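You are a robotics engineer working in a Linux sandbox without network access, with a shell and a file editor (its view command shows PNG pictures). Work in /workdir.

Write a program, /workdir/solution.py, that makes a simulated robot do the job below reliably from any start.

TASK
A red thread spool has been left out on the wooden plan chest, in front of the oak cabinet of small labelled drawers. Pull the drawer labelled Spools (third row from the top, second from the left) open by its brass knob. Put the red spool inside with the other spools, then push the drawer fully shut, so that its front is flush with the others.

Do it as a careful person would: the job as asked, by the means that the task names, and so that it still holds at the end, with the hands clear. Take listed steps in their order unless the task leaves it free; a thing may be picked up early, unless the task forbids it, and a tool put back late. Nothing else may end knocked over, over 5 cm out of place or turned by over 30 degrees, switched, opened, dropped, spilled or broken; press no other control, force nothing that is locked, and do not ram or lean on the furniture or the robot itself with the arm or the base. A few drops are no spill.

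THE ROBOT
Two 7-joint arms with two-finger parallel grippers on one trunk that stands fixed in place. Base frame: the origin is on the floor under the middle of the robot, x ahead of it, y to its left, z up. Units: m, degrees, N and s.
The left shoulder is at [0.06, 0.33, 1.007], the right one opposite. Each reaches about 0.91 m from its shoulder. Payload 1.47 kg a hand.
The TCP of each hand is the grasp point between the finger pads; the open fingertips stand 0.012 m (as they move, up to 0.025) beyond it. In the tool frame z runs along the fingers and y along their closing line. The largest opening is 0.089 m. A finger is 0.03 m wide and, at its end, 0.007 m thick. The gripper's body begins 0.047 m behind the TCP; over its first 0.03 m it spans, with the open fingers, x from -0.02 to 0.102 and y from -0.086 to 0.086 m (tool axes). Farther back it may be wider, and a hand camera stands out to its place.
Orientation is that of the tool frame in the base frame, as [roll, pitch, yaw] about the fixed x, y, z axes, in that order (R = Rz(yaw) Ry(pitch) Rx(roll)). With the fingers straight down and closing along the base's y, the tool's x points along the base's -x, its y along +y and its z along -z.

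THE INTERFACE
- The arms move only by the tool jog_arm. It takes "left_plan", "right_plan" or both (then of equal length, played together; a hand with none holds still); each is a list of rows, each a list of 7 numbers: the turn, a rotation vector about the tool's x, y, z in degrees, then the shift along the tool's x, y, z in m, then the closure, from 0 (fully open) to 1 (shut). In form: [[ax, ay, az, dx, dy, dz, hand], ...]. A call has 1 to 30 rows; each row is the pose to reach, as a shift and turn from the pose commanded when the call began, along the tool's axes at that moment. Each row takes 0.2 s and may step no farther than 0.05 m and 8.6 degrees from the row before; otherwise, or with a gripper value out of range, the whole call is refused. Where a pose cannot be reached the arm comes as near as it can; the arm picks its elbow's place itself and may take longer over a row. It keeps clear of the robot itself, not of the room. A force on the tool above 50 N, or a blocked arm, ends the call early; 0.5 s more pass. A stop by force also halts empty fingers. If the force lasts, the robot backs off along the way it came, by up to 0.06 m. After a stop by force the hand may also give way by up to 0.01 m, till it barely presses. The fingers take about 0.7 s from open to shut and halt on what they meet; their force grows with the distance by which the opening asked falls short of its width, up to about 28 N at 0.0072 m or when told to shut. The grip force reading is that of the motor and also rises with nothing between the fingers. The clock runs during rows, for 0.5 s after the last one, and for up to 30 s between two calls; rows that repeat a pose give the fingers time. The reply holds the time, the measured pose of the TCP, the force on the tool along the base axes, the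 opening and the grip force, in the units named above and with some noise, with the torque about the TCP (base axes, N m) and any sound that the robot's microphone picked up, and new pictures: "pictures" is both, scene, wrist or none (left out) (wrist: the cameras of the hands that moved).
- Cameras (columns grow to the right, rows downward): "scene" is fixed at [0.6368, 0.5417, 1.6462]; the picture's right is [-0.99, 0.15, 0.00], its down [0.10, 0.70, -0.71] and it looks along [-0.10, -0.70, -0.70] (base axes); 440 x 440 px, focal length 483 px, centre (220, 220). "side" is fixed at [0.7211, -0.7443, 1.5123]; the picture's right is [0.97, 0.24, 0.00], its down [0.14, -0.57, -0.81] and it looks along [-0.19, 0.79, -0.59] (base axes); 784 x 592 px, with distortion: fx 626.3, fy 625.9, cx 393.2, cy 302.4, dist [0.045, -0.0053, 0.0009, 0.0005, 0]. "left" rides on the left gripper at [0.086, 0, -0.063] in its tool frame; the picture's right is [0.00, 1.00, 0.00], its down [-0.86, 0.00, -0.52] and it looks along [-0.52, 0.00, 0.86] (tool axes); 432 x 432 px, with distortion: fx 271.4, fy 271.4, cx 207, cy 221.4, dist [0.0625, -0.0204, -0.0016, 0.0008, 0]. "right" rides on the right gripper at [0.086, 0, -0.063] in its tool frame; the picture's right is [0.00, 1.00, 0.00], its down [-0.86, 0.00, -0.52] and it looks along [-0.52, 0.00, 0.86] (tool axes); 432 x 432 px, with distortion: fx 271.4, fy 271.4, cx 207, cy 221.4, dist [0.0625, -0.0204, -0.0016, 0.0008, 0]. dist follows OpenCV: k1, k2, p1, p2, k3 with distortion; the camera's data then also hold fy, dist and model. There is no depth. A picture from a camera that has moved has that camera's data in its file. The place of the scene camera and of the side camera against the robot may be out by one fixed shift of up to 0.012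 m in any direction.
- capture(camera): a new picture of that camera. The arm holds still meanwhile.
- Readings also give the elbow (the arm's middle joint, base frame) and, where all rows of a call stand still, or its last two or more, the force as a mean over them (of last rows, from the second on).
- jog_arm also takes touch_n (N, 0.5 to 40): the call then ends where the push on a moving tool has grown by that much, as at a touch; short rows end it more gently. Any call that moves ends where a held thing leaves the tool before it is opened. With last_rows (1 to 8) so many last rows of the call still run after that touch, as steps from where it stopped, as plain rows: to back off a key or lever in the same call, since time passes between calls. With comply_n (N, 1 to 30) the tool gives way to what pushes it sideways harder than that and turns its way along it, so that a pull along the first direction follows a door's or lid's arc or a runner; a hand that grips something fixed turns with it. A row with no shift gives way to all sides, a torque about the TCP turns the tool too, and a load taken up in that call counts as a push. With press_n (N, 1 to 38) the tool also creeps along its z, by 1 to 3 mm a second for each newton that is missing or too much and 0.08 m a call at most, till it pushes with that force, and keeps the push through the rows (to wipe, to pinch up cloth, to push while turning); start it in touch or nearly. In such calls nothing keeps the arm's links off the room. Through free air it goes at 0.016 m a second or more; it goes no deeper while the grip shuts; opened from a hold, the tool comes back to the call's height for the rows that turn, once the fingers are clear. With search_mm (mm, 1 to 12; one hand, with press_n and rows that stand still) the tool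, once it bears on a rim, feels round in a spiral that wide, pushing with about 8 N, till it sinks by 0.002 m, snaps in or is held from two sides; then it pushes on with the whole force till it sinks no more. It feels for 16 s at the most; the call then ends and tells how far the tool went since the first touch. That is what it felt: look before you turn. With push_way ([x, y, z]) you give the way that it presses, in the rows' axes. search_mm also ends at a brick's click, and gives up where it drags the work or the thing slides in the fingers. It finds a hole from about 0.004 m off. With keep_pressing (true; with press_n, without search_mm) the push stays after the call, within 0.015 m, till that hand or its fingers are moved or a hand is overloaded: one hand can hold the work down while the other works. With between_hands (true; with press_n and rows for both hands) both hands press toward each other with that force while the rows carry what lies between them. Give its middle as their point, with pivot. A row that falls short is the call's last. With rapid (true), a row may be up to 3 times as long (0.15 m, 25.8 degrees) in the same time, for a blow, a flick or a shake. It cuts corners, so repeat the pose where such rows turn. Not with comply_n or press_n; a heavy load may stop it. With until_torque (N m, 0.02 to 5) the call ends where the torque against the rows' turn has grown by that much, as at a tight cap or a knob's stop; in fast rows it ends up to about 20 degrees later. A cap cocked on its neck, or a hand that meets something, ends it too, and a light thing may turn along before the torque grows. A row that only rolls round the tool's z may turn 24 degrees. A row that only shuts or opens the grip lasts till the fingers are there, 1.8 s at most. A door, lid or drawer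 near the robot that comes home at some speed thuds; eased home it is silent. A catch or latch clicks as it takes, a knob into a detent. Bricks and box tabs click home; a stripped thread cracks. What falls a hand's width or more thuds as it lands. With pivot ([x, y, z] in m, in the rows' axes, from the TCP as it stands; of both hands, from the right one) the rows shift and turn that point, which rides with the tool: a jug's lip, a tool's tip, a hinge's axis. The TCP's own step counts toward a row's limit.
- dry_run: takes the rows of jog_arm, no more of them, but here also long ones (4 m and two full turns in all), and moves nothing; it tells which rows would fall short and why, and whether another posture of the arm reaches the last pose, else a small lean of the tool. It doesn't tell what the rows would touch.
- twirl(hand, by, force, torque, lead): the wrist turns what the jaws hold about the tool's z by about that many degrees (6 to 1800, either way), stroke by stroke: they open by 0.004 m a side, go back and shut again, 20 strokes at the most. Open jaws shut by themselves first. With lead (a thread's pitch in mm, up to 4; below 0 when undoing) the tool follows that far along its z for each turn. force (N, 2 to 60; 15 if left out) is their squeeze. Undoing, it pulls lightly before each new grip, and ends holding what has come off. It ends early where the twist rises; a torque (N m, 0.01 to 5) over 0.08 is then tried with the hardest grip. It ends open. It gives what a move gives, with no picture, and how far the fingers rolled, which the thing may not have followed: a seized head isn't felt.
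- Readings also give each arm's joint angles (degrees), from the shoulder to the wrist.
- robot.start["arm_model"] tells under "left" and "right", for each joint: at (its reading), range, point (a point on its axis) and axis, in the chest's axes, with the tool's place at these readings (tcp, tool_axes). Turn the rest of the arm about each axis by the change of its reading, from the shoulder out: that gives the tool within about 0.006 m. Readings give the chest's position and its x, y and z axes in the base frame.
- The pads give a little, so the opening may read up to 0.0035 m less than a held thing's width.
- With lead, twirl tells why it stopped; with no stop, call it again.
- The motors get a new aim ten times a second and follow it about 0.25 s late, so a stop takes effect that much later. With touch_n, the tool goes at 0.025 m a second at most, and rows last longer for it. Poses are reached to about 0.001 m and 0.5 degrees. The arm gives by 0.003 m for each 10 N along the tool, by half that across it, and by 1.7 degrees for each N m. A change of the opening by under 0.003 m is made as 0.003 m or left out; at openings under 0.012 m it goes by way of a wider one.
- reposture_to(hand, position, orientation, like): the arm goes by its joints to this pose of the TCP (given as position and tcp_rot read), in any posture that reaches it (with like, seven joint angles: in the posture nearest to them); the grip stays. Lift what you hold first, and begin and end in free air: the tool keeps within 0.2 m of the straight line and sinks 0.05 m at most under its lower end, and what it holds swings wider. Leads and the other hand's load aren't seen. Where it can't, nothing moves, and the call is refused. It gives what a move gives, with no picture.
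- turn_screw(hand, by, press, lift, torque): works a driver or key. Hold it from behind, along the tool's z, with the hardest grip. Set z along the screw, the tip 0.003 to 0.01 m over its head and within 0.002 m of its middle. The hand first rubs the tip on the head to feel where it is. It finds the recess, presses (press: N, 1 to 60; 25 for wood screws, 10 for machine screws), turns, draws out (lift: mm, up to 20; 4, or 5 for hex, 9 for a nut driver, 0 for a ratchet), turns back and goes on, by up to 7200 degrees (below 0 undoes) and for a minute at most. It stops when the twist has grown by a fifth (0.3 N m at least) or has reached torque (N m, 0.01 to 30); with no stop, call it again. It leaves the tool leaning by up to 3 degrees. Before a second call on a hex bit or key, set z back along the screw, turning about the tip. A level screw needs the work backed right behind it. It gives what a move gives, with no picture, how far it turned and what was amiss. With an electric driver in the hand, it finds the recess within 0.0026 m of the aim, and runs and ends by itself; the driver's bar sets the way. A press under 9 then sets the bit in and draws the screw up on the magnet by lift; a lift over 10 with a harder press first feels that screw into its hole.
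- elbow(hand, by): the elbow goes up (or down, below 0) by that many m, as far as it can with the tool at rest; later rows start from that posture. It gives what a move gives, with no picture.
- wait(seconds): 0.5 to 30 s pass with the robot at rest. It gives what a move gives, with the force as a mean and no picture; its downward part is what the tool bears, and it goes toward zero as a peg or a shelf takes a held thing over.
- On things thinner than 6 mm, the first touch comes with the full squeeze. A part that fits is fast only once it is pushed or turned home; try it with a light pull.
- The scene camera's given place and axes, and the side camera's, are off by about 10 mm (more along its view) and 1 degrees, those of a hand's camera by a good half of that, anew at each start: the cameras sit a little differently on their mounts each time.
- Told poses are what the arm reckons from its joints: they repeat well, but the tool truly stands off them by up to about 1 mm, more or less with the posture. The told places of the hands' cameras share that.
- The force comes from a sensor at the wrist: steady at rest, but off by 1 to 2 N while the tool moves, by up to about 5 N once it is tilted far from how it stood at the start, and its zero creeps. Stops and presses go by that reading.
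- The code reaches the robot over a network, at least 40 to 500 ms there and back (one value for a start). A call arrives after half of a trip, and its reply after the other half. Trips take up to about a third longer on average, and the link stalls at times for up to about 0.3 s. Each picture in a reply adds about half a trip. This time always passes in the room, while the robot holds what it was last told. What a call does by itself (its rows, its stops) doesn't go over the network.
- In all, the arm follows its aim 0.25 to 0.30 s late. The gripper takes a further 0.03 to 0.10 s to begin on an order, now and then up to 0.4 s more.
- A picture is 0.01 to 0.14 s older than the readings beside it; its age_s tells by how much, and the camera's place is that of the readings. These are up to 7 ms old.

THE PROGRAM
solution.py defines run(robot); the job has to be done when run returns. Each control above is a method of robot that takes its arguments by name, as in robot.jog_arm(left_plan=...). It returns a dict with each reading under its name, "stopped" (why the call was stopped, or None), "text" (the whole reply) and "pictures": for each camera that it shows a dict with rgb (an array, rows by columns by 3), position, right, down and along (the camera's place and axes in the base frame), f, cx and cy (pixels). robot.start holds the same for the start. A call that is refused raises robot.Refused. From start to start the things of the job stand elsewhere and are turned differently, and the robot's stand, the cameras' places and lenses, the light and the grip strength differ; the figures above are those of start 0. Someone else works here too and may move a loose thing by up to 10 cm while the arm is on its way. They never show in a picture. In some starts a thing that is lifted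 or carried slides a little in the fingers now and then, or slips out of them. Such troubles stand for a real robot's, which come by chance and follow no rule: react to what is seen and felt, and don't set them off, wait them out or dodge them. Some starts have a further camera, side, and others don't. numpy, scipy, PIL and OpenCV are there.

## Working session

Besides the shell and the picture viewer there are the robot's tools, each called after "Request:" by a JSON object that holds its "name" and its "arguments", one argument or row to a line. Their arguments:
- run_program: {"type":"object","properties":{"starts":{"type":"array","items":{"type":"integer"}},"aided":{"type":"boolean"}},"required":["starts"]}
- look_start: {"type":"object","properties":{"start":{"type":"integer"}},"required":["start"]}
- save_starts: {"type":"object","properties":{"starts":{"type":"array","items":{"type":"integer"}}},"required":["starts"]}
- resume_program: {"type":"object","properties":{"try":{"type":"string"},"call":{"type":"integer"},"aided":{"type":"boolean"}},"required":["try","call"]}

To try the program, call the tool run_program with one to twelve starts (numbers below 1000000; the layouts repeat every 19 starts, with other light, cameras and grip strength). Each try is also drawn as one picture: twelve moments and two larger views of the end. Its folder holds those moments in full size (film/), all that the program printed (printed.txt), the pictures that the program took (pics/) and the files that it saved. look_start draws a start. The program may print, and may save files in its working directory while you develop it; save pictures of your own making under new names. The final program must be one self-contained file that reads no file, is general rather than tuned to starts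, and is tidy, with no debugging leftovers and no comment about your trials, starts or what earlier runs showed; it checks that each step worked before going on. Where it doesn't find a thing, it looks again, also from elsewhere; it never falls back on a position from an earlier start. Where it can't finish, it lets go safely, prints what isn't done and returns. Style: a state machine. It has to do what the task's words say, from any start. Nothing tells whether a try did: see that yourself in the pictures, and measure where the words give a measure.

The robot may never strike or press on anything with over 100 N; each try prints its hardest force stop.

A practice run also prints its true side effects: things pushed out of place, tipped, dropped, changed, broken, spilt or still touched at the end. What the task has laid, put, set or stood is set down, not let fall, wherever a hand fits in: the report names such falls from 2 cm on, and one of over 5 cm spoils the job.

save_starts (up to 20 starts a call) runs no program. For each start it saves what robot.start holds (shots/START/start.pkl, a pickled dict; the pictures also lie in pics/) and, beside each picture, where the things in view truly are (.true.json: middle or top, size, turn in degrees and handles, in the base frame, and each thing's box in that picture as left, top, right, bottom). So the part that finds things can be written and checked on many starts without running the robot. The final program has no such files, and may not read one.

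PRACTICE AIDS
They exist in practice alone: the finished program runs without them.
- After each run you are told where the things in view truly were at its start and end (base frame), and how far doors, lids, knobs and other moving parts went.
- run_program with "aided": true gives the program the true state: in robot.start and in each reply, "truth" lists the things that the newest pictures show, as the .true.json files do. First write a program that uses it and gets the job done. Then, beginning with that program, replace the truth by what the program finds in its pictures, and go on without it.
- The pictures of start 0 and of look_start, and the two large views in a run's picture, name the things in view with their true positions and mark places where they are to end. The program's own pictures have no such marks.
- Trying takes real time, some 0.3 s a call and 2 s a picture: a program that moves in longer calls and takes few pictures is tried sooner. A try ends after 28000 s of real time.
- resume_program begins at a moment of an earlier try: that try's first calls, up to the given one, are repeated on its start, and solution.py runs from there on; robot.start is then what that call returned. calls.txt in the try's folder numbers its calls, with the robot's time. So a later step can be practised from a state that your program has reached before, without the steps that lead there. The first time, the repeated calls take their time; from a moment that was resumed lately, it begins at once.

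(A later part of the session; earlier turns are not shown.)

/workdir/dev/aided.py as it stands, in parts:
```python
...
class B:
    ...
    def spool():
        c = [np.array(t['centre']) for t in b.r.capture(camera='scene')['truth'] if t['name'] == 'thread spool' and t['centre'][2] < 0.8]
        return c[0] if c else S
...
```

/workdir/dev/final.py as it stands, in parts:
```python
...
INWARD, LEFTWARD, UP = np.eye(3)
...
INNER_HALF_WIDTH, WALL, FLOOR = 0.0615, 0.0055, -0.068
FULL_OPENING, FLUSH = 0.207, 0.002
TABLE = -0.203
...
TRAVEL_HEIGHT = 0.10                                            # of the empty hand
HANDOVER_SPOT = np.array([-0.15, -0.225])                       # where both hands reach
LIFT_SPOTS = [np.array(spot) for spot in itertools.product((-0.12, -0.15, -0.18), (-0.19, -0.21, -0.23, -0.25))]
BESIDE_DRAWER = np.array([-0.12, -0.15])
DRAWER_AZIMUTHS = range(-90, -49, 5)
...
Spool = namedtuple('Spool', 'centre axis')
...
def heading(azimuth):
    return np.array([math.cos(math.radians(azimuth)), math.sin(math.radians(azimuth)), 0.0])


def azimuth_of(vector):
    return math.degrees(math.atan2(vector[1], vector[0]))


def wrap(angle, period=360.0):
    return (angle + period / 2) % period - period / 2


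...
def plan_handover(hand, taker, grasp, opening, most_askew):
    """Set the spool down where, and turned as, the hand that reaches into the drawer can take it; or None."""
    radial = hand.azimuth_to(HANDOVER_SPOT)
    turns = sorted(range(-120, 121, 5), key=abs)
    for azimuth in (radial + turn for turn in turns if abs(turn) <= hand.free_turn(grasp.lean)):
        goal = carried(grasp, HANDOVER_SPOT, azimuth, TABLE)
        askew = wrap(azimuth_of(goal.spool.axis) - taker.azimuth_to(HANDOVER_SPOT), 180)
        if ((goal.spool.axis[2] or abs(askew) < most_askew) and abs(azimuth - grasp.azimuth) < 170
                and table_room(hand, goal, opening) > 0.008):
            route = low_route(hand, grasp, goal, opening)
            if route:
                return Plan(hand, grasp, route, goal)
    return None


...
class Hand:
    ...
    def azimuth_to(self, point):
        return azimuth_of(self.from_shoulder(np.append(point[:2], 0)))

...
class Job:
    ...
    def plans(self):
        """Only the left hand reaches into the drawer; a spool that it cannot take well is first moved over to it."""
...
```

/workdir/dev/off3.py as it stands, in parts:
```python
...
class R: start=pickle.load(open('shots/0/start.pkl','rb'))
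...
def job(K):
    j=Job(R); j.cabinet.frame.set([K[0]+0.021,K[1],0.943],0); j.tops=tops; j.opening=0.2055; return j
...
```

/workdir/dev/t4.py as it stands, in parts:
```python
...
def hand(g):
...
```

```bash
cd /workdir; sed -n 800,1160p dev/final.py
```

```text
# ------------------------------------------------------------------------------------ the job

class Job:
    """The state machine: each state is a method that returns the next state."""

    MOST_VISITS = {'survey': 2, 'calibrate': 2, 'open_drawer': 10, 'inspect_drawer': 5, 'search_table': 30,
                   'choose_grasp': 40, 'check_drawer': 20, 'shut_drawer': 12}

    def __init__(self, robot):
        self.robot = robot
        frame, mounts = Frame(), np.zeros((2, 6))
        self.left, self.right = (Hand(robot, name, frame, mount) for name, mount in zip(('left', 'right'), mounts))
        self.cabinet = Cabinet(frame, mounts)
        self.visits = Counter()
        self.opening = 0.0
        self.shut_reading = 0.0                     # what measure_opening gives for the shut drawer
        self.drawer_views, self.tops = [], []       # the drawer before the red spool is put in
        self.spool, self.hand = None, self.right
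        self.plan, self.trail = None, []            # trail: the poses through which the spool has been carried
        self.vain_searches = 0
        self.spool_inside = self.making_room = False

    def run(self):
        state = self.survey
        while state:
            name = state.__name__
            self.visits[name] += 1
            if self.visits[name] > self.MOST_VISITS.get(name, math.inf):
                state = self.give_up(state)
                continue
            try:
                state = state()
            except (Trouble, self.robot.Refused) as trouble:
                print(f'{name}: {trouble}')
                state = self.recover(state)
        if not self.spool_inside:
            print('Not done: the red spool was not seen to be in the Spools drawer.')
        if self.opening >= FLUSH:
            print('Not done: the Spools drawer is not fully shut.')
        if self.spool_inside and self.opening < FLUSH:
            print('Done: the red spool is in the Spools drawer, and the drawer is shut.')

    def give_up(self, state):
        """Leave the drawer shut, if that can be done."""
        self.making_room = False
        return self.shut_drawer if self.opening >= FLUSH and state != self.shut_drawer else None

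    def recover(self, state):
        """Let go safely, get clear, and choose where to go on."""
        set_down = self.holding() and self.put_back()
        if state == self.carry:
            self.spool = Spool(self.hand.pose.position, UP)
        for hand in (self.left, self.right):
            try:
                if hand.closure == 1 and hand.gap > 0.005:
                    hand.grip(hand.gap + RELEASE_PLAY)
                hand.withdraw()
            except (Trouble, self.robot.Refused) as trouble:
                print(f'while getting clear: {trouble}')
        neared_drawer = any(pose.position[2] > FLOOR for pose in self.trail)
        self.plan, self.trail = None, []
        if state not in (self.choose_grasp, self.pick_up, self.take, self.carry):
            return state
        if not neared_drawer:
            return self.search_table
        return self.inspect_drawer if set_down else self.check_drawer

    # The cabinet and its drawer.

    def survey(self):
        """Look at the cabinet with both hands, from one place after another, until it is located."""
        hands = (self.right, self.left)
        for hand in hands:
            self.cabinet.add(View(self.robot.start['pictures'][hand.name], hand.mount, hand.frame))
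        for ahead, inward, lean in ((0.36, 0.10, 47), (0.28, 0.02, 50), (0.32, 0.18, 40), (0.30, -0.10, 55)):
            for hand in hands:
                position = hand.shoulder + [ahead, -inward * hand.side, 0.19]
                hand.posture = None
                hand.travel(hand.frame.from_base(position, tool_axes(lean, 0, camera_on_top=False)), 'survey')
                self.cabinet.add(hand.look())
            if self.cabinet.locate():
                return self.calibrate
        raise Trouble('the grid of labels was not seen whole')

    def calibrate(self):
        """With the camera turned over and nearer to the labels, its mount and the cabinet come out exactly."""
        self.right.park()
        self.left.travel(self.facing_drawer(FULL_OPENING), 'level')
        self.cabinet.add(self.left.look())
        self.left.move(self.facing_drawer(0.0))
        view = self.left.look()
        self.cabinet.add(view)
        self.cabinet.refine()
        self.shut_reading = measure_opening(view) or 0.0
        return self.open_drawer

    @staticmethod
    def facing_drawer(opening):
        return Pose(np.array([-opening - 0.15, 0, TRAVEL_HEIGHT * min(1, 0.1 + opening / 0.15)]), tool_axes(80, 0))

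    @staticmethod
    def at_knob(opening, short_by):
        return Pose(np.array([KNOB_TIP - opening - short_by, 0, KNOB_HEIGHT + 0.003]), tool_axes(80, 0))

    def face_drawer(self):
        """Bring the left hand in front of the drawer and measure how far that is open."""
        hand = self.left
        self.right.park()
        if hand.posture != 'level':
            hand.withdraw()
            hand.travel(Pose(np.array([-0.32, 0, 0.15]), tool_axes(30, -15)), 'down')
            hand.travel(self.facing_drawer(FULL_OPENING), 'level')
        hand.grip(FULL_GAP)
        for stand_off in (0.0, 0.03, 0.07):
            hand.move(shifted(self.facing_drawer(self.opening), stand_off * (0.5 * UP - INWARD)))
            seen = measure_opening(hand.look())
            if seen is not None:
                self.opening = seen - self.shut_reading
                return
        raise Trouble('the Spools label is not to be seen')

    def open_drawer(self):
        """Pull the drawer out by its knob, and come back to this state to see how far it has come."""
        hand = self.left
        self.face_drawer()
        if self.opening > FULL_OPENING - 0.004:
            return self.inspect_drawer
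        hand.grip(0.045)
        hand.move(self.at_knob(self.opening, 0.045), settle=0.0015)
        hand.move(self.at_knob(self.opening, 0.005), SLOW, touch=8)
        hand.grip(0.0)
        if abs(hand.gap - 2 * KNOB_RADIUS) > 0.004:
            raise Trouble('the fingers missed the knob')
        start = hand.pose
        hand.jog(self.at_knob(FULL_OPENING, 0.005), SLOW, touch=40)
        self.opening += start.position[0] - hand.pose.position[0]
        hand.grip(0.045)
        hand.move(self.at_knob(self.opening, 0.06), STEADY)
        return self.open_drawer

    def look_into_drawer(self):
        """Yields pictures of the open drawer from one place after another."""
        hand = self.left
        self.use(hand)
        if hand.posture != 'down':
            hand.travel(Pose(np.array([-0.30, 0, 0.155]), tool_axes(30, -20)), 'down')
        hand.grip(FULL_GAP)
        for x, y, azimuth in ((-0.17, 0.0, -20), (-0.16, -0.03, -25), (-0.14, 0.01, -45)):
            hand.move(Pose(np.array([x, y, TRAVEL_HEIGHT - 0.015]), tool_axes(35, azimuth)))
            yield hand.look()

    def inspect_drawer(self):
        """Note where the other spools stand; two pictures have to agree on how many there are."""
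        self.drawer_views, counts = [], []
        for view in self.look_into_drawer():
            self.tops = find_tops(view, self.opening)
            self.drawer_views.append(view)
            if self.tops and len(self.tops) in counts:
                return self.search_table
            counts.append(len(self.tops))
        raise Trouble('the spools in the drawer were not made out')

    def check_drawer(self):
        """The red spool is inside if there is one more top, or new red where it lies on its side."""
        self.spool_inside = False
        for before, view in zip(self.drawer_views, self.look_into_drawer()):
            tops = find_tops(view, self.opening)
            if len(tops) > len(self.tops) or red_gain(before, view, self.opening) > 0.3:
                self.spool_inside = True
                return self.shut_drawer
            if len(tops) == len(self.tops):
                self.tops = tops
        return self.search_table

    def shut_drawer(self):
        """Push on the knob with shut fingers, and come back to this state to see whether the front is flush."""
        hand = self.left
        self.face_drawer()
        if self.opening < FLUSH:
            hand.move(self.facing_drawer(0.1))
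            return self.search_table if self.making_room else None
        hand.grip(0.0)
        hand.move(self.at_knob(self.opening, 0.05), settle=0.002)
        push = 14 if self.opening > 0.012 else 30
        if self.opening > 0.012:
            hand.jog(self.at_knob(0.010, tip_length(0)), SLOW, touch=40)
        hand.jog(self.at_knob(-0.015, tip_length(0)), CREEP, touch=push)
        self.opening = max(FLUSH, KNOB_TIP - tip_length(0) - hand.pose.position[0])
        hand.move(self.at_knob(self.opening, 0.07), STEADY)
        return self.shut_drawer

    # The spool.

    def other_than(self, hand):
        return self.right if hand is self.left else self.left

    def use(self, hand):
        """Get the other hand out of the way, and this one up to travel height."""
        self.other_than(hand).park()
        hand.withdraw()
        self.hand = hand

    def search_table(self):
        """Look for the red spool, first where it was last known, then all along the table."""
        spots = [(self.right, np.array([-0.13, y])) for y in (-0.3, -0.15, -0.55)]
        spots += [(self.left, np.array([-0.15, y])) for y in (-0.2, 0.12)]
        if self.spool is not None:
            spots.insert(0, (self.hand, self.spool.centre[:2]))
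        for hand, spot in spots:
            self.use(hand)
            hand.grip(FULL_GAP)
            azimuth = hand.azimuth_to(spot)
            back = min(0.23, np.linalg.norm(hand.from_shoulder(np.append(spot, 0))[:2]) - 0.46)
            hand.travel(Pose(np.append(spot, TRAVEL_HEIGHT) - back * heading(azimuth), tool_axes(37, azimuth)), 'down')
            self.spool = find_spool(hand.look(), self.opening)
            if self.spool is not None:
                self.vain_searches = 0
                return self.choose_grasp
        print('The red spool is not to be seen on the table.')
        self.vain_searches += 1
        if self.vain_searches >= 2:
            return self.give_up(self.search_table)
        return self.check_drawer if self.opening >= FLUSH else self.search_table

    def plans(self):
        """Only the left hand reaches into the drawer; a spool that it cannot take well is first moved over to it."""
        if not self.making_room:
            goals = {}
            for grasp in table_grasps(self.left, self.spool, self.opening, (30, 25), [EASY_FIT], 0):
                if grasp.width < SPOOL_LENGTH:
                    if grasp.lean not in goals:
                        goals[grasp.lean] = find_gap(self.left, grasp, self.opening, self.tops)
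                    if goals[grasp.lean] is not None:
                        yield plan_put_in(self.left, grasp, goals[grasp.lean], self.opening)
        for choices in ((ALL_LEANS, [EASY_FIT], 12), (TIGHT_LEANS, ALL_FITS, 12), (TIGHT_LEANS, ALL_FITS, 24)):
            grasps = [(hand, grasp) for hand in (self.hand, self.other_than(self.hand))
                      for grasp in table_grasps(hand, self.spool, self.opening, *choices)]
            for most_askew, (hand, grasp) in itertools.product((12, 90), grasps):
                plan = plan_handover(hand, self.left, grasp, self.opening, most_askew)
                if plan is not None and not alike(plan.goal.spool, self.spool, 0.01):
                    yield plan

    def choose_grasp(self):
        """If no hand can get at the spool, the drawer is shut for a while to make room."""
        self.plan = next(filter(None, self.plans()), None)
        if self.plan is not None:
            self.use(self.plan.hand)
            return self.pick_up
        print('No hand can take the spool where it is.')
        if self.making_room:
            return self.give_up(self.choose_grasp)
        self.making_room = True
        return self.shut_drawer

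    def pick_up(self):
        """The spool may have been moved: look at it on the way down until it is seen twice in one place."""
        hand, grasp, planned = self.hand, self.plan.grasp, self.spool
        hand.travel(way_in(hand, grasp_pose(grasp))[0], 'down' if grasp.lean < FORWARD_LEAN else 'forward')
        hand.grip(grasp.width + EASY_FIT.play)
        for stage in (1, 2, 2, 2):
            hand.move(way_in(hand, grasp_pose(grasp))[stage], settle=0.003)
            last, self.spool = self.spool, find_spool(hand.look(), self.opening, self.spool)
            if self.spool is None:
                self.spool = last
                return self.search_table
            grasp = grasp._replace(spool=grasp.spool._replace(centre=self.spool.centre))
            if not alike(self.spool, planned, 0.015) or table_room(hand, grasp, self.opening) < 0.001:
                break
            if stage == 2 and alike(self.spool, last, 0.004):
                self.plan = self.plan._replace(grasp=grasp)
                return self.take
        return self.choose_grasp

    def take(self):
        """Go down around the spool and shut the fingers on it."""
        hand, grasp = self.hand, self.plan.grasp
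        pose = grasp_pose(grasp)
        hand.grip(grasp.width + grasp.fit.play)
        if grasp.fit != EASY_FIT:
            hand.move(way_in(hand, pose)[-1], STEADY, settle=0.001)
        self.trail = [pose]
        hand.move(pose, SLOW if grasp.fit == EASY_FIT else 2 * CREEP, touch=5, settle=0.0015)
        hand.grip(0.0)
        if not self.holding():
            raise Trouble('the fingers did not get the spool')
        if self.plan.goal.spool.centre[2] > FLOOR and hand.gap > grasp.width + 0.004:
            raise Trouble('the spool sits askew in the fingers')
        return self.carry

    def holding(self):
        return self.plan is not None and self.hand.closure == 1 and self.hand.gap > 2 * THREAD_RADIUS - 0.004

    def check_hold(self):
        if not self.holding():
            raise Trouble('the spool has slipped out of the fingers')

    def carry(self):
        """Follow the route and set the spool down at its end: in the drawer, or on the table for the left hand."""
        hand, _, route, goal = self.plan
        for pose in route:
            if hand.miss(pose) > 0.003 or pose is route[-1]:
                self.trail.append(pose)
                hand.move(pose, STEADY, settle=0.0012 if pose is route[-1] else 0.004)
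                self.check_hold()
        rest = grasp_pose(goal)
        above = self.lower(rest)
        self.check_hold()
        if above > 0.017:
            raise Trouble('something is in the way under the spool')
        hand.grip(max(hand.gap, goal.width) + RELEASE_PLAY)
        if goal.spool.centre[2] > FLOOR:
            hand.move(route[-1], SLOW, touch=6)
            hand.move(over_walls(goal), STEADY)
            hand.move(shifted(over_walls(goal), 0.04 * UP - 0.04 * INWARD))
            self.plan, self.trail = None, []
            return self.check_drawer
        hand.grip(max(hand.gap, goal.width + goal.fit.play))
        self.plan, self.trail, self.spool = None, [], goal.spool
        self.use(self.left)
        if self.making_room:
            self.making_room = False
            return self.open_drawer
        return self.search_table

    def lower(self, rest):
        """Go down until the spool bears on something; gives how far above the resting pose that is."""
        hand = self.hand
        if hand.pose.position[2] > rest.position[2] + 0.02:
            hand.jog(shifted(rest, 0.015 * UP), 3 * CREEP, touch=3.5)
        for touch in (2.5, 3.5, 4.5):
            before = hand.pose.position[2]
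            hand.jog(shifted(rest, -0.005 * UP), CREEP, touch=touch)
            above = hand.pose.position[2] - rest.position[2]
            if above < 0.002 or before - hand.pose.position[2] < 0.002 or not self.holding():
                break
        return above

    def put_back(self):
        """Take the spool back the way it came and set it down on the table; False if it was lost on the way."""
        hand, table_pose = self.hand, self.trail[0]
        for pose in reversed(self.trail[1:-1]):
            hand.jog(pose, STEADY)
            if pose.position[2] < FLOOR:
                break
        position, axes = hand.pose
        self.lower(Pose(np.append(position[:2], table_pose.position[2]), axes))
        kept = self.holding()
        hand.grip(hand.gap + RELEASE_PLAY)
        return kept


def run(robot):
    Job(robot).run()
```

```bash
cd /workdir; cat dev/off7.py; echo ------; cat dev/off6.py; echo -----; cat dev/off5.py; echo ----; cat dev/logh.py; echo ----; cat dev/inj_set.py
```

```text
from off5 import *
import multiprocessing as mp
def one(K):
    j=job(K); j.hand=j.left; out=[]
    for dx,dy in ((0,0),(0.008,0.008),(-0.008,-0.008),(0.008,-0.008)):
        row=''
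        for a in range(-42,43,6):
            xy=HANDOVER_SPOT+[dx,dy]; j.spool=Spool(np.array([*xy,TABLE+0.014]),heading(j.left.azimuth_to(HANDOVER_SPOT)+a))
            p=next(filter(None,j.plans()),None)
            row+='-' if p is None else 'I' if p.goal.spool.centre[2]>FLOOR else p.hand.name[0]
        out.append(row)
    return K,out
if __name__=='__main__':
    with mp.Pool(2) as P:
        for r in P.map(one,[(0.854,0.123),(0.854,0.173),(0.804,0.073),(0.804,0.123),(0.804,0.173)]): print(*r)
------
from off5 import *
import multiprocessing as mp
def one(a):
    K,x,y,ang=a
    j=job(K); j.spool=Spool(np.array([x,y,TABLE+(0.018 if ang is None else 0.014)]),UP if ang is None else heading(ang))
    t=time.time(); p=next(filter(None,j.plans()),None); room=''
    if p is None:
        j.opening=0; j.making_room=True; p=next(filter(None,j.plans()),None); room='SHUT '
    d='NONE' if p is None else f"{room}{p.hand.name[0]}{'IN' if p.goal.spool.centre[2]>FLOOR else 'ho'} l{p.grasp.lean} t{p.grasp.azimuth-p.hand.azimuth_to(p.grasp.spool.centre):.0f} w{p.grasp.width*1000:.0f} {tuple(p.grasp.fit)}"
    return a,d,time.time()-t
if __name__=='__main__':
    rng=np.random.default_rng(int(sys.argv[1])); Ks=[(0.854,0.123),(0.854,0.173),(0.804,0.073),(0.804,0.123),(0.804,0.173)]
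    A=[((0.804,0.073),-0.0312,-0.2706,18),((0.804,0.073),-0.015,-0.29,96)]
    for i in range(int(sys.argv[2])):
        ang=None if rng.random()<0.15 else (rng.uniform(0,180) if rng.random()<0.6 else rng.normal(90,8))
        ext=0.014 if ang is None else 0.018*abs(math.cos(math.radians(ang)))+0.014*abs(math.sin(math.radians(ang)))
        x=0.001-ext-(rng.exponential(0.012) if sys.argv[3]=='near' else rng.uniform(0.03,0.26))
        A.append((Ks[i%5],round(x,3),round(rng.uniform(-0.5,0.12),3),None if ang is None else round(ang)))
    with mp.Pool(2) as P: R=P.map(one,A)
    print(R[0][1],'|',R[1][1]); print(Counter((d.split(' t')[0]) for _,d,_ in R), 'max time',max(t for *_,t in R))
    print([a[1:] for a,d,_ in R if d=='NONE'])
-----
from off3 import *
import off3
def full(j):
    t=time.time(); p=next(filter(None,j.plans()),None)
    if p is None: return 'NONE'
    d=f"{p.hand.name[0]}{'IN' if p.goal.spool.centre[2]>FLOOR else 'ho'} l{p.grasp.lean} t{p.grasp.azimuth-p.hand.azimuth_to(p.grasp.spool.centre):.0f} w{p.grasp.width*1000:.0f}"
    if 'IN' in d: d+=f" via{p.route[-4].position[:2]}"
    return d+f" {time.time()-t:.1f}s"
if __name__=='__main__':
  for K in [(0.854,0.123),(0.854,0.173),(0.804,0.073),(0.804,0.173)]:
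    j=job(K); print(K)
    for xy in [(-0.15,-0.225),(-0.143,-0.218),(-0.085,-0.323),(-0.166,-0.323),(-0.04,-0.31),(-0.02,-0.40),(-0.03,-0.24),(-0.26,-0.35),(-0.12,-0.15),(-0.12,-0.10),(-0.12,-0.05),(-0.12,0.14)]:
        j.spool=Spool(np.array([*xy,TABLE+0.018]),UP); print('  ',xy,full(j))
----


# ---- practice harness: logging
LOG = []
def note(*words): LOG.append('# ' + ' '.join(map(str, words)))
def _hook():
    g = globals()
    def line(h, tag):
        r, n = h.reading, h.name
        LOG.append(f"{r['time_s']:.1f} {tag} {n} {np.round(h.pose.position, 4)} {r[n + '_tcp_rot']} F{r[n + '_wrist_force']} g{h.gap} "
                   f"q{np.round(r[n + '_joint angles']).astype(int)} ez{r[n + '_elbow'][2]:.2f} {(r['stopped'] or '')[:150]} {'SHORT' if 'reach' in r['text'] else ''}")
    def wrap_hand(name):
        f = getattr(Hand, name)
        def w(self, *a, **k):
            before = self.reading; r = f(self, *a, **k)
            if self.reading is not before: line(self, name[:4])
            return r
        setattr(Hand, name, w)
    for name in ('jog', 'grip', 'reposture'): wrap_hand(name)
    def wrap_state(name):
        f = getattr(Job, name)
        def w(self, *a, **k):
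            note(name, *([self.plan.grasp] if name == 'pick_up' else [])); r = f(self, *a, **k)
            if name == 'face_drawer': note('opening', self.opening)
            if name == 'lower': note('above', r)
            if name == 'take': G = self.plan.grasp; print(self.hand.name[0], 'took', G.spool.centre.round(3), 'up' if G.spool.axis[2] else 'LYING', 'az', round(G.azimuth), 'lean', G.lean, tuple(G.fit))
            if name == 'calibrate':
                c = self.cabinet; note('cab', c.frame.origin.round(4), round(math.degrees(c.frame.yaw), 2)); note(c.mounts.round(4).tolist())
            return r
        w.__name__ = name; setattr(Job, name, w)
    for name in 'survey calibrate open_drawer face_drawer inspect_drawer check_drawer shut_drawer search_table choose_grasp pick_up take carry lower put_back recover'.split(): wrap_state(name)
    ms, fs, ft, rg, last = match_spool, find_spool, find_tops, red_gain, [0]
    def m(*a): r = ms(*a); last[0] = r[0]; return r
    def f(*a): last[0] = 0; r = fs(*a); note('seen', r, last[0]); return r
    def t(*a): r = ft(*a); note('tops', len(r), []); return r
    def red(*a): r = rg(*a); note('red', r); return r
    g.update(match_spool=m, find_spool=f, find_tops=t, red_gain=red)
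_hook()
def run(robot):
    np.set_printoptions(precision=4, suppress=True, linewidth=200, legacy='1.25')
    try:
        Job(robot).run()
    finally:
        open('log.txt', 'w').write('\n'.join(LOG))
----


# ---- practice harness: stages awkward places and drops
import os, re
def run(robot):
    np.set_printoptions(precision=4, suppress=True, linewidth=200, legacy='1.25')
    n = int((re.findall(r'start(\d+)', os.getcwd()) or [0])[-1])
    k = n % 10
    drops = {5: (-2, 0.9, 5), 6: (-2, 1.0, 6), 7: (-1, 0.6, -6), 8: (-3, 0.5, 12), 9: (-2, 0.65, 5)}
    done = []
    class J(Job):
        def fetch(self, hand, leans, fits, width, aim):
            for _ in range(4):
                self.search_table()
                grasp = [g for L in (leans, (55,)) for g in table_grasps(hand, self.spool, 0, L, fits, 24) if g.width == width][0]
                self.plan = Plan(hand, grasp, [], grasp); self.use(hand)
                if self.pick_up() == self.take:
                    self.take()
                    return self.plan.grasp
        def relocate(self, hand, spot, azimuth=None, leans=(25, 30, 35), fits=[EASY_FIT], width=0.028, lay=False):
            grasp = self.fetch(hand, leans, fits, width, spot)
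            azimuth = hand.azimuth_to(np.array(spot)) if azimuth is None else azimuth
            drop = carried(grasp, np.array(spot), azimuth, TABLE)
            route = [shifted(grasp_pose(g), 0.008 * UP) for g in (grasp, drop)]
            if spot[0] > -0.05:
                route = [route[0], shifted(route[1], -0.05 * INWARD), shifted(route[1], -0.005 * UP)]
            self.plan = Plan(hand, grasp, route, drop)
            if not lay:
                return Job.carry(self)
            hand.move(route[0], STEADY); hand.move(Pose(route[1].position - 0.012 * UP * 0 + 0.006 * UP, tool_axes(-25, azimuth)), STEADY)
            hand.grip(0.05); hand.move(Pose(hand.pose.position + 0.06 * UP, tool_axes(0, azimuth)))
            hand.move(Pose(hand.pose.position + 0.08 * UP - 0.05 * INWARD, tool_axes(20, 0)))
            self.plan, self.trail, self.spool = None, [], drop.spool
        def calibrate(self):
            following = Job.calibrate(self)
            R, L = self.right, self.left
            if k in (0, 1):
                self.relocate(R, (-0.15, -0.2))
                self.relocate(L, [(-0.12, -0.03), (-0.11, 0.07)][k])
            if k in (2, 3):
                self.relocate(R, (-0.15, -0.3))
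                self.relocate(R, (-0.17, -0.25), 85, lay=True)
                self.relocate([R, L][k - 2], [(-0.014, -0.31), (-0.014, -0.155)][k - 2], 0, (62,), [Fit(-0.007, 0.012)], 0.036)
            print('staged'); self.spool = None; self.hand = R
            return following
        def inspect_drawer(self):
            following = Job.inspect_drawer(self)
            if k == 4 and not done:
                done.append(1); self.tops = [t + 0.02 * INWARD for t in self.tops]
            return following
        def carry(self):
            hand, _, route, drop = self.plan
            if done or k not in drops or drop.spool.centre[2] < FLOOR:
                return Job.carry(self)
            done.append(1); leg, share, tilt = drops[k]
            for pose in route[:leg]:
                self.trail.append(pose); hand.move(pose, STEADY)
            self.trail.append(route[leg])
            path = list(along_path([route[leg - 1], route[leg]], 0.002))
            p = path[int(share * (len(path) - 1))]
            hand.move(Pose(p.position, p.axes @ Rotation.from_euler('y', tilt, degrees=True).as_matrix()), STEADY)
            hand.grip(0.034); hand.grip(0.0)
            self.check_hold()
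            return Job.carry(self)
    def spy(self):
        reply = self.robot.capture(camera=self.name)
        for t in reply.get('truth') or []:
            if 'thread' in str(t.get('name', '')) and t['centre'][2] < 0.88:
                note('truth', self.frame.from_base(np.array(t['centre']), np.eye(3)).position, 'yaw', t.get('yaw'), 'tilt', t.get('tilt'))
        view = View(reply['pictures'][self.name], self.mount, self.frame)
        for side in (-1, 1):
            view.blank(placed(finger_outline(self.gap) * [1, side, 1], self.pose))
        return view
    Hand.look = spy
    try:
        J(robot).run()
    finally:
        open('log.txt', 'w').write('\n'.join(LOG))
```

```bash
cd /workdir; python3 - <<'E'
s=open('dev/final.py').read()
s=s.replace("""HANDOVER_SPOT = np.array([-0.15, -0.225])                       # where both hands reach
""","""HANDOVER_SPOT = np.array([-0.15, -0.225])                       # where both hands reach
HANDOVER_TURN = 24                                              # keeps the left hand off the open drawer there
""")
s=s.replace("""        askew = wrap(azimuth_of(goal.spool.axis) - taker.azimuth_to(HANDOVER_SPOT), 180)
""","""        askew = wrap(azimuth_of(goal.spool.axis) - taker.azimuth_to(HANDOVER_SPOT) - HANDOVER_TURN, 180)
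""")
s=s.replace("itertools.product((12, 90), grasps)","itertools.product((6, 90), grasps)")
open('dev/final.py','w').write(s)
E
cp dev/final.py solution.py; awk 'length>120' solution.py
cat > dev/off8.py <<'E'
from off5 import *
import multiprocessing as mp
def one(a):
    K,x,y,ang=a
    j=job(K); j.spool=Spool(np.array([x,y,TABLE+(0.018 if ang is None else 0.014)]),UP if ang is None else heading(ang))
    out=''
    for it in range(7):
        j.opening=FULL_OPENING; j.making_room=False
        p=next(filter(None,j.plans()),None)
        if p is None:
            j.opening=0; j.making_room=True; p=next(filter(None,j.plans()),None); out+='S'
        if p is None: return a,out+'-'
        if p.goal.spool.centre[2]>FLOOR: return a,out+'I'
        out+=p.hand.name[0]; j.spool=p.goal.spool; j.hand=j.left
    return a,out+'?'
if __name__=='__main__':
    rng=np.random.default_rng(int(sys.argv[1])); Ks=[(0.854,0.123),(0.854,0.173),(0.804,0.073),(0.804,0.123),(0.804,0.173)]
    A=[(Ks[i%5],-0.15,-0.225,a) for i,a in enumerate(range(0,180,9))]
    for i in range(int(sys.argv[2])):
        ang=None if rng.random()<0.15 else (rng.uniform(0,180) if rng.random()<0.7 else rng.normal(90,8))
        ext=0.014 if ang is None else 0.018*abs(math.cos(math.radians(ang)))+0.014*abs(math.sin(math.radians(ang)))
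        x=0.001-ext-(rng.exponential(0.012) if i%3==0 else rng.uniform(0.03,0.26))
        A.append((Ks[i%5],round(x,3),round(rng.uniform(-0.5,0.12),3),None if ang is None else round(ang)))
    with mp.Pool(2) as P: R=P.map(one,A)
    print([d for _,d in R[:20]])
    print(Counter(d for _,d in R[20:]))
    print([(a,d) for a,d in R if d[-1]!='I'])
E
time PYTHONPATH=$PYTHONPATH:dev python3 dev/off8.py 1 60
```

```text
['I', 'I', 'rI', 'rI', 'rI', 'rI', 'rI', 'rI', 'rI', 'rI', 'rI', 'rI', 'rI', 'rI', 'rI', 'rI', 'I', 'I', 'I', 'I']
Counter({'rI': 23, 'rrI': 12, 'SlI': 5, 'SrrI': 5, 'I': 5, 'SlrI': 5, 'SrI': 3, 'lrI': 2})
[]
real	1m14.270s
user	2m15.948s
sys	0m10.375s
```

```bash
cd /workdir; cat dev/final.py dev/logh.py dev/inj_set.py > solution.py; python3 -c "import ast;ast.parse(open('solution.py').read())"; cp dev/final.py dev/final_014.py
```

```text
(no output)
```

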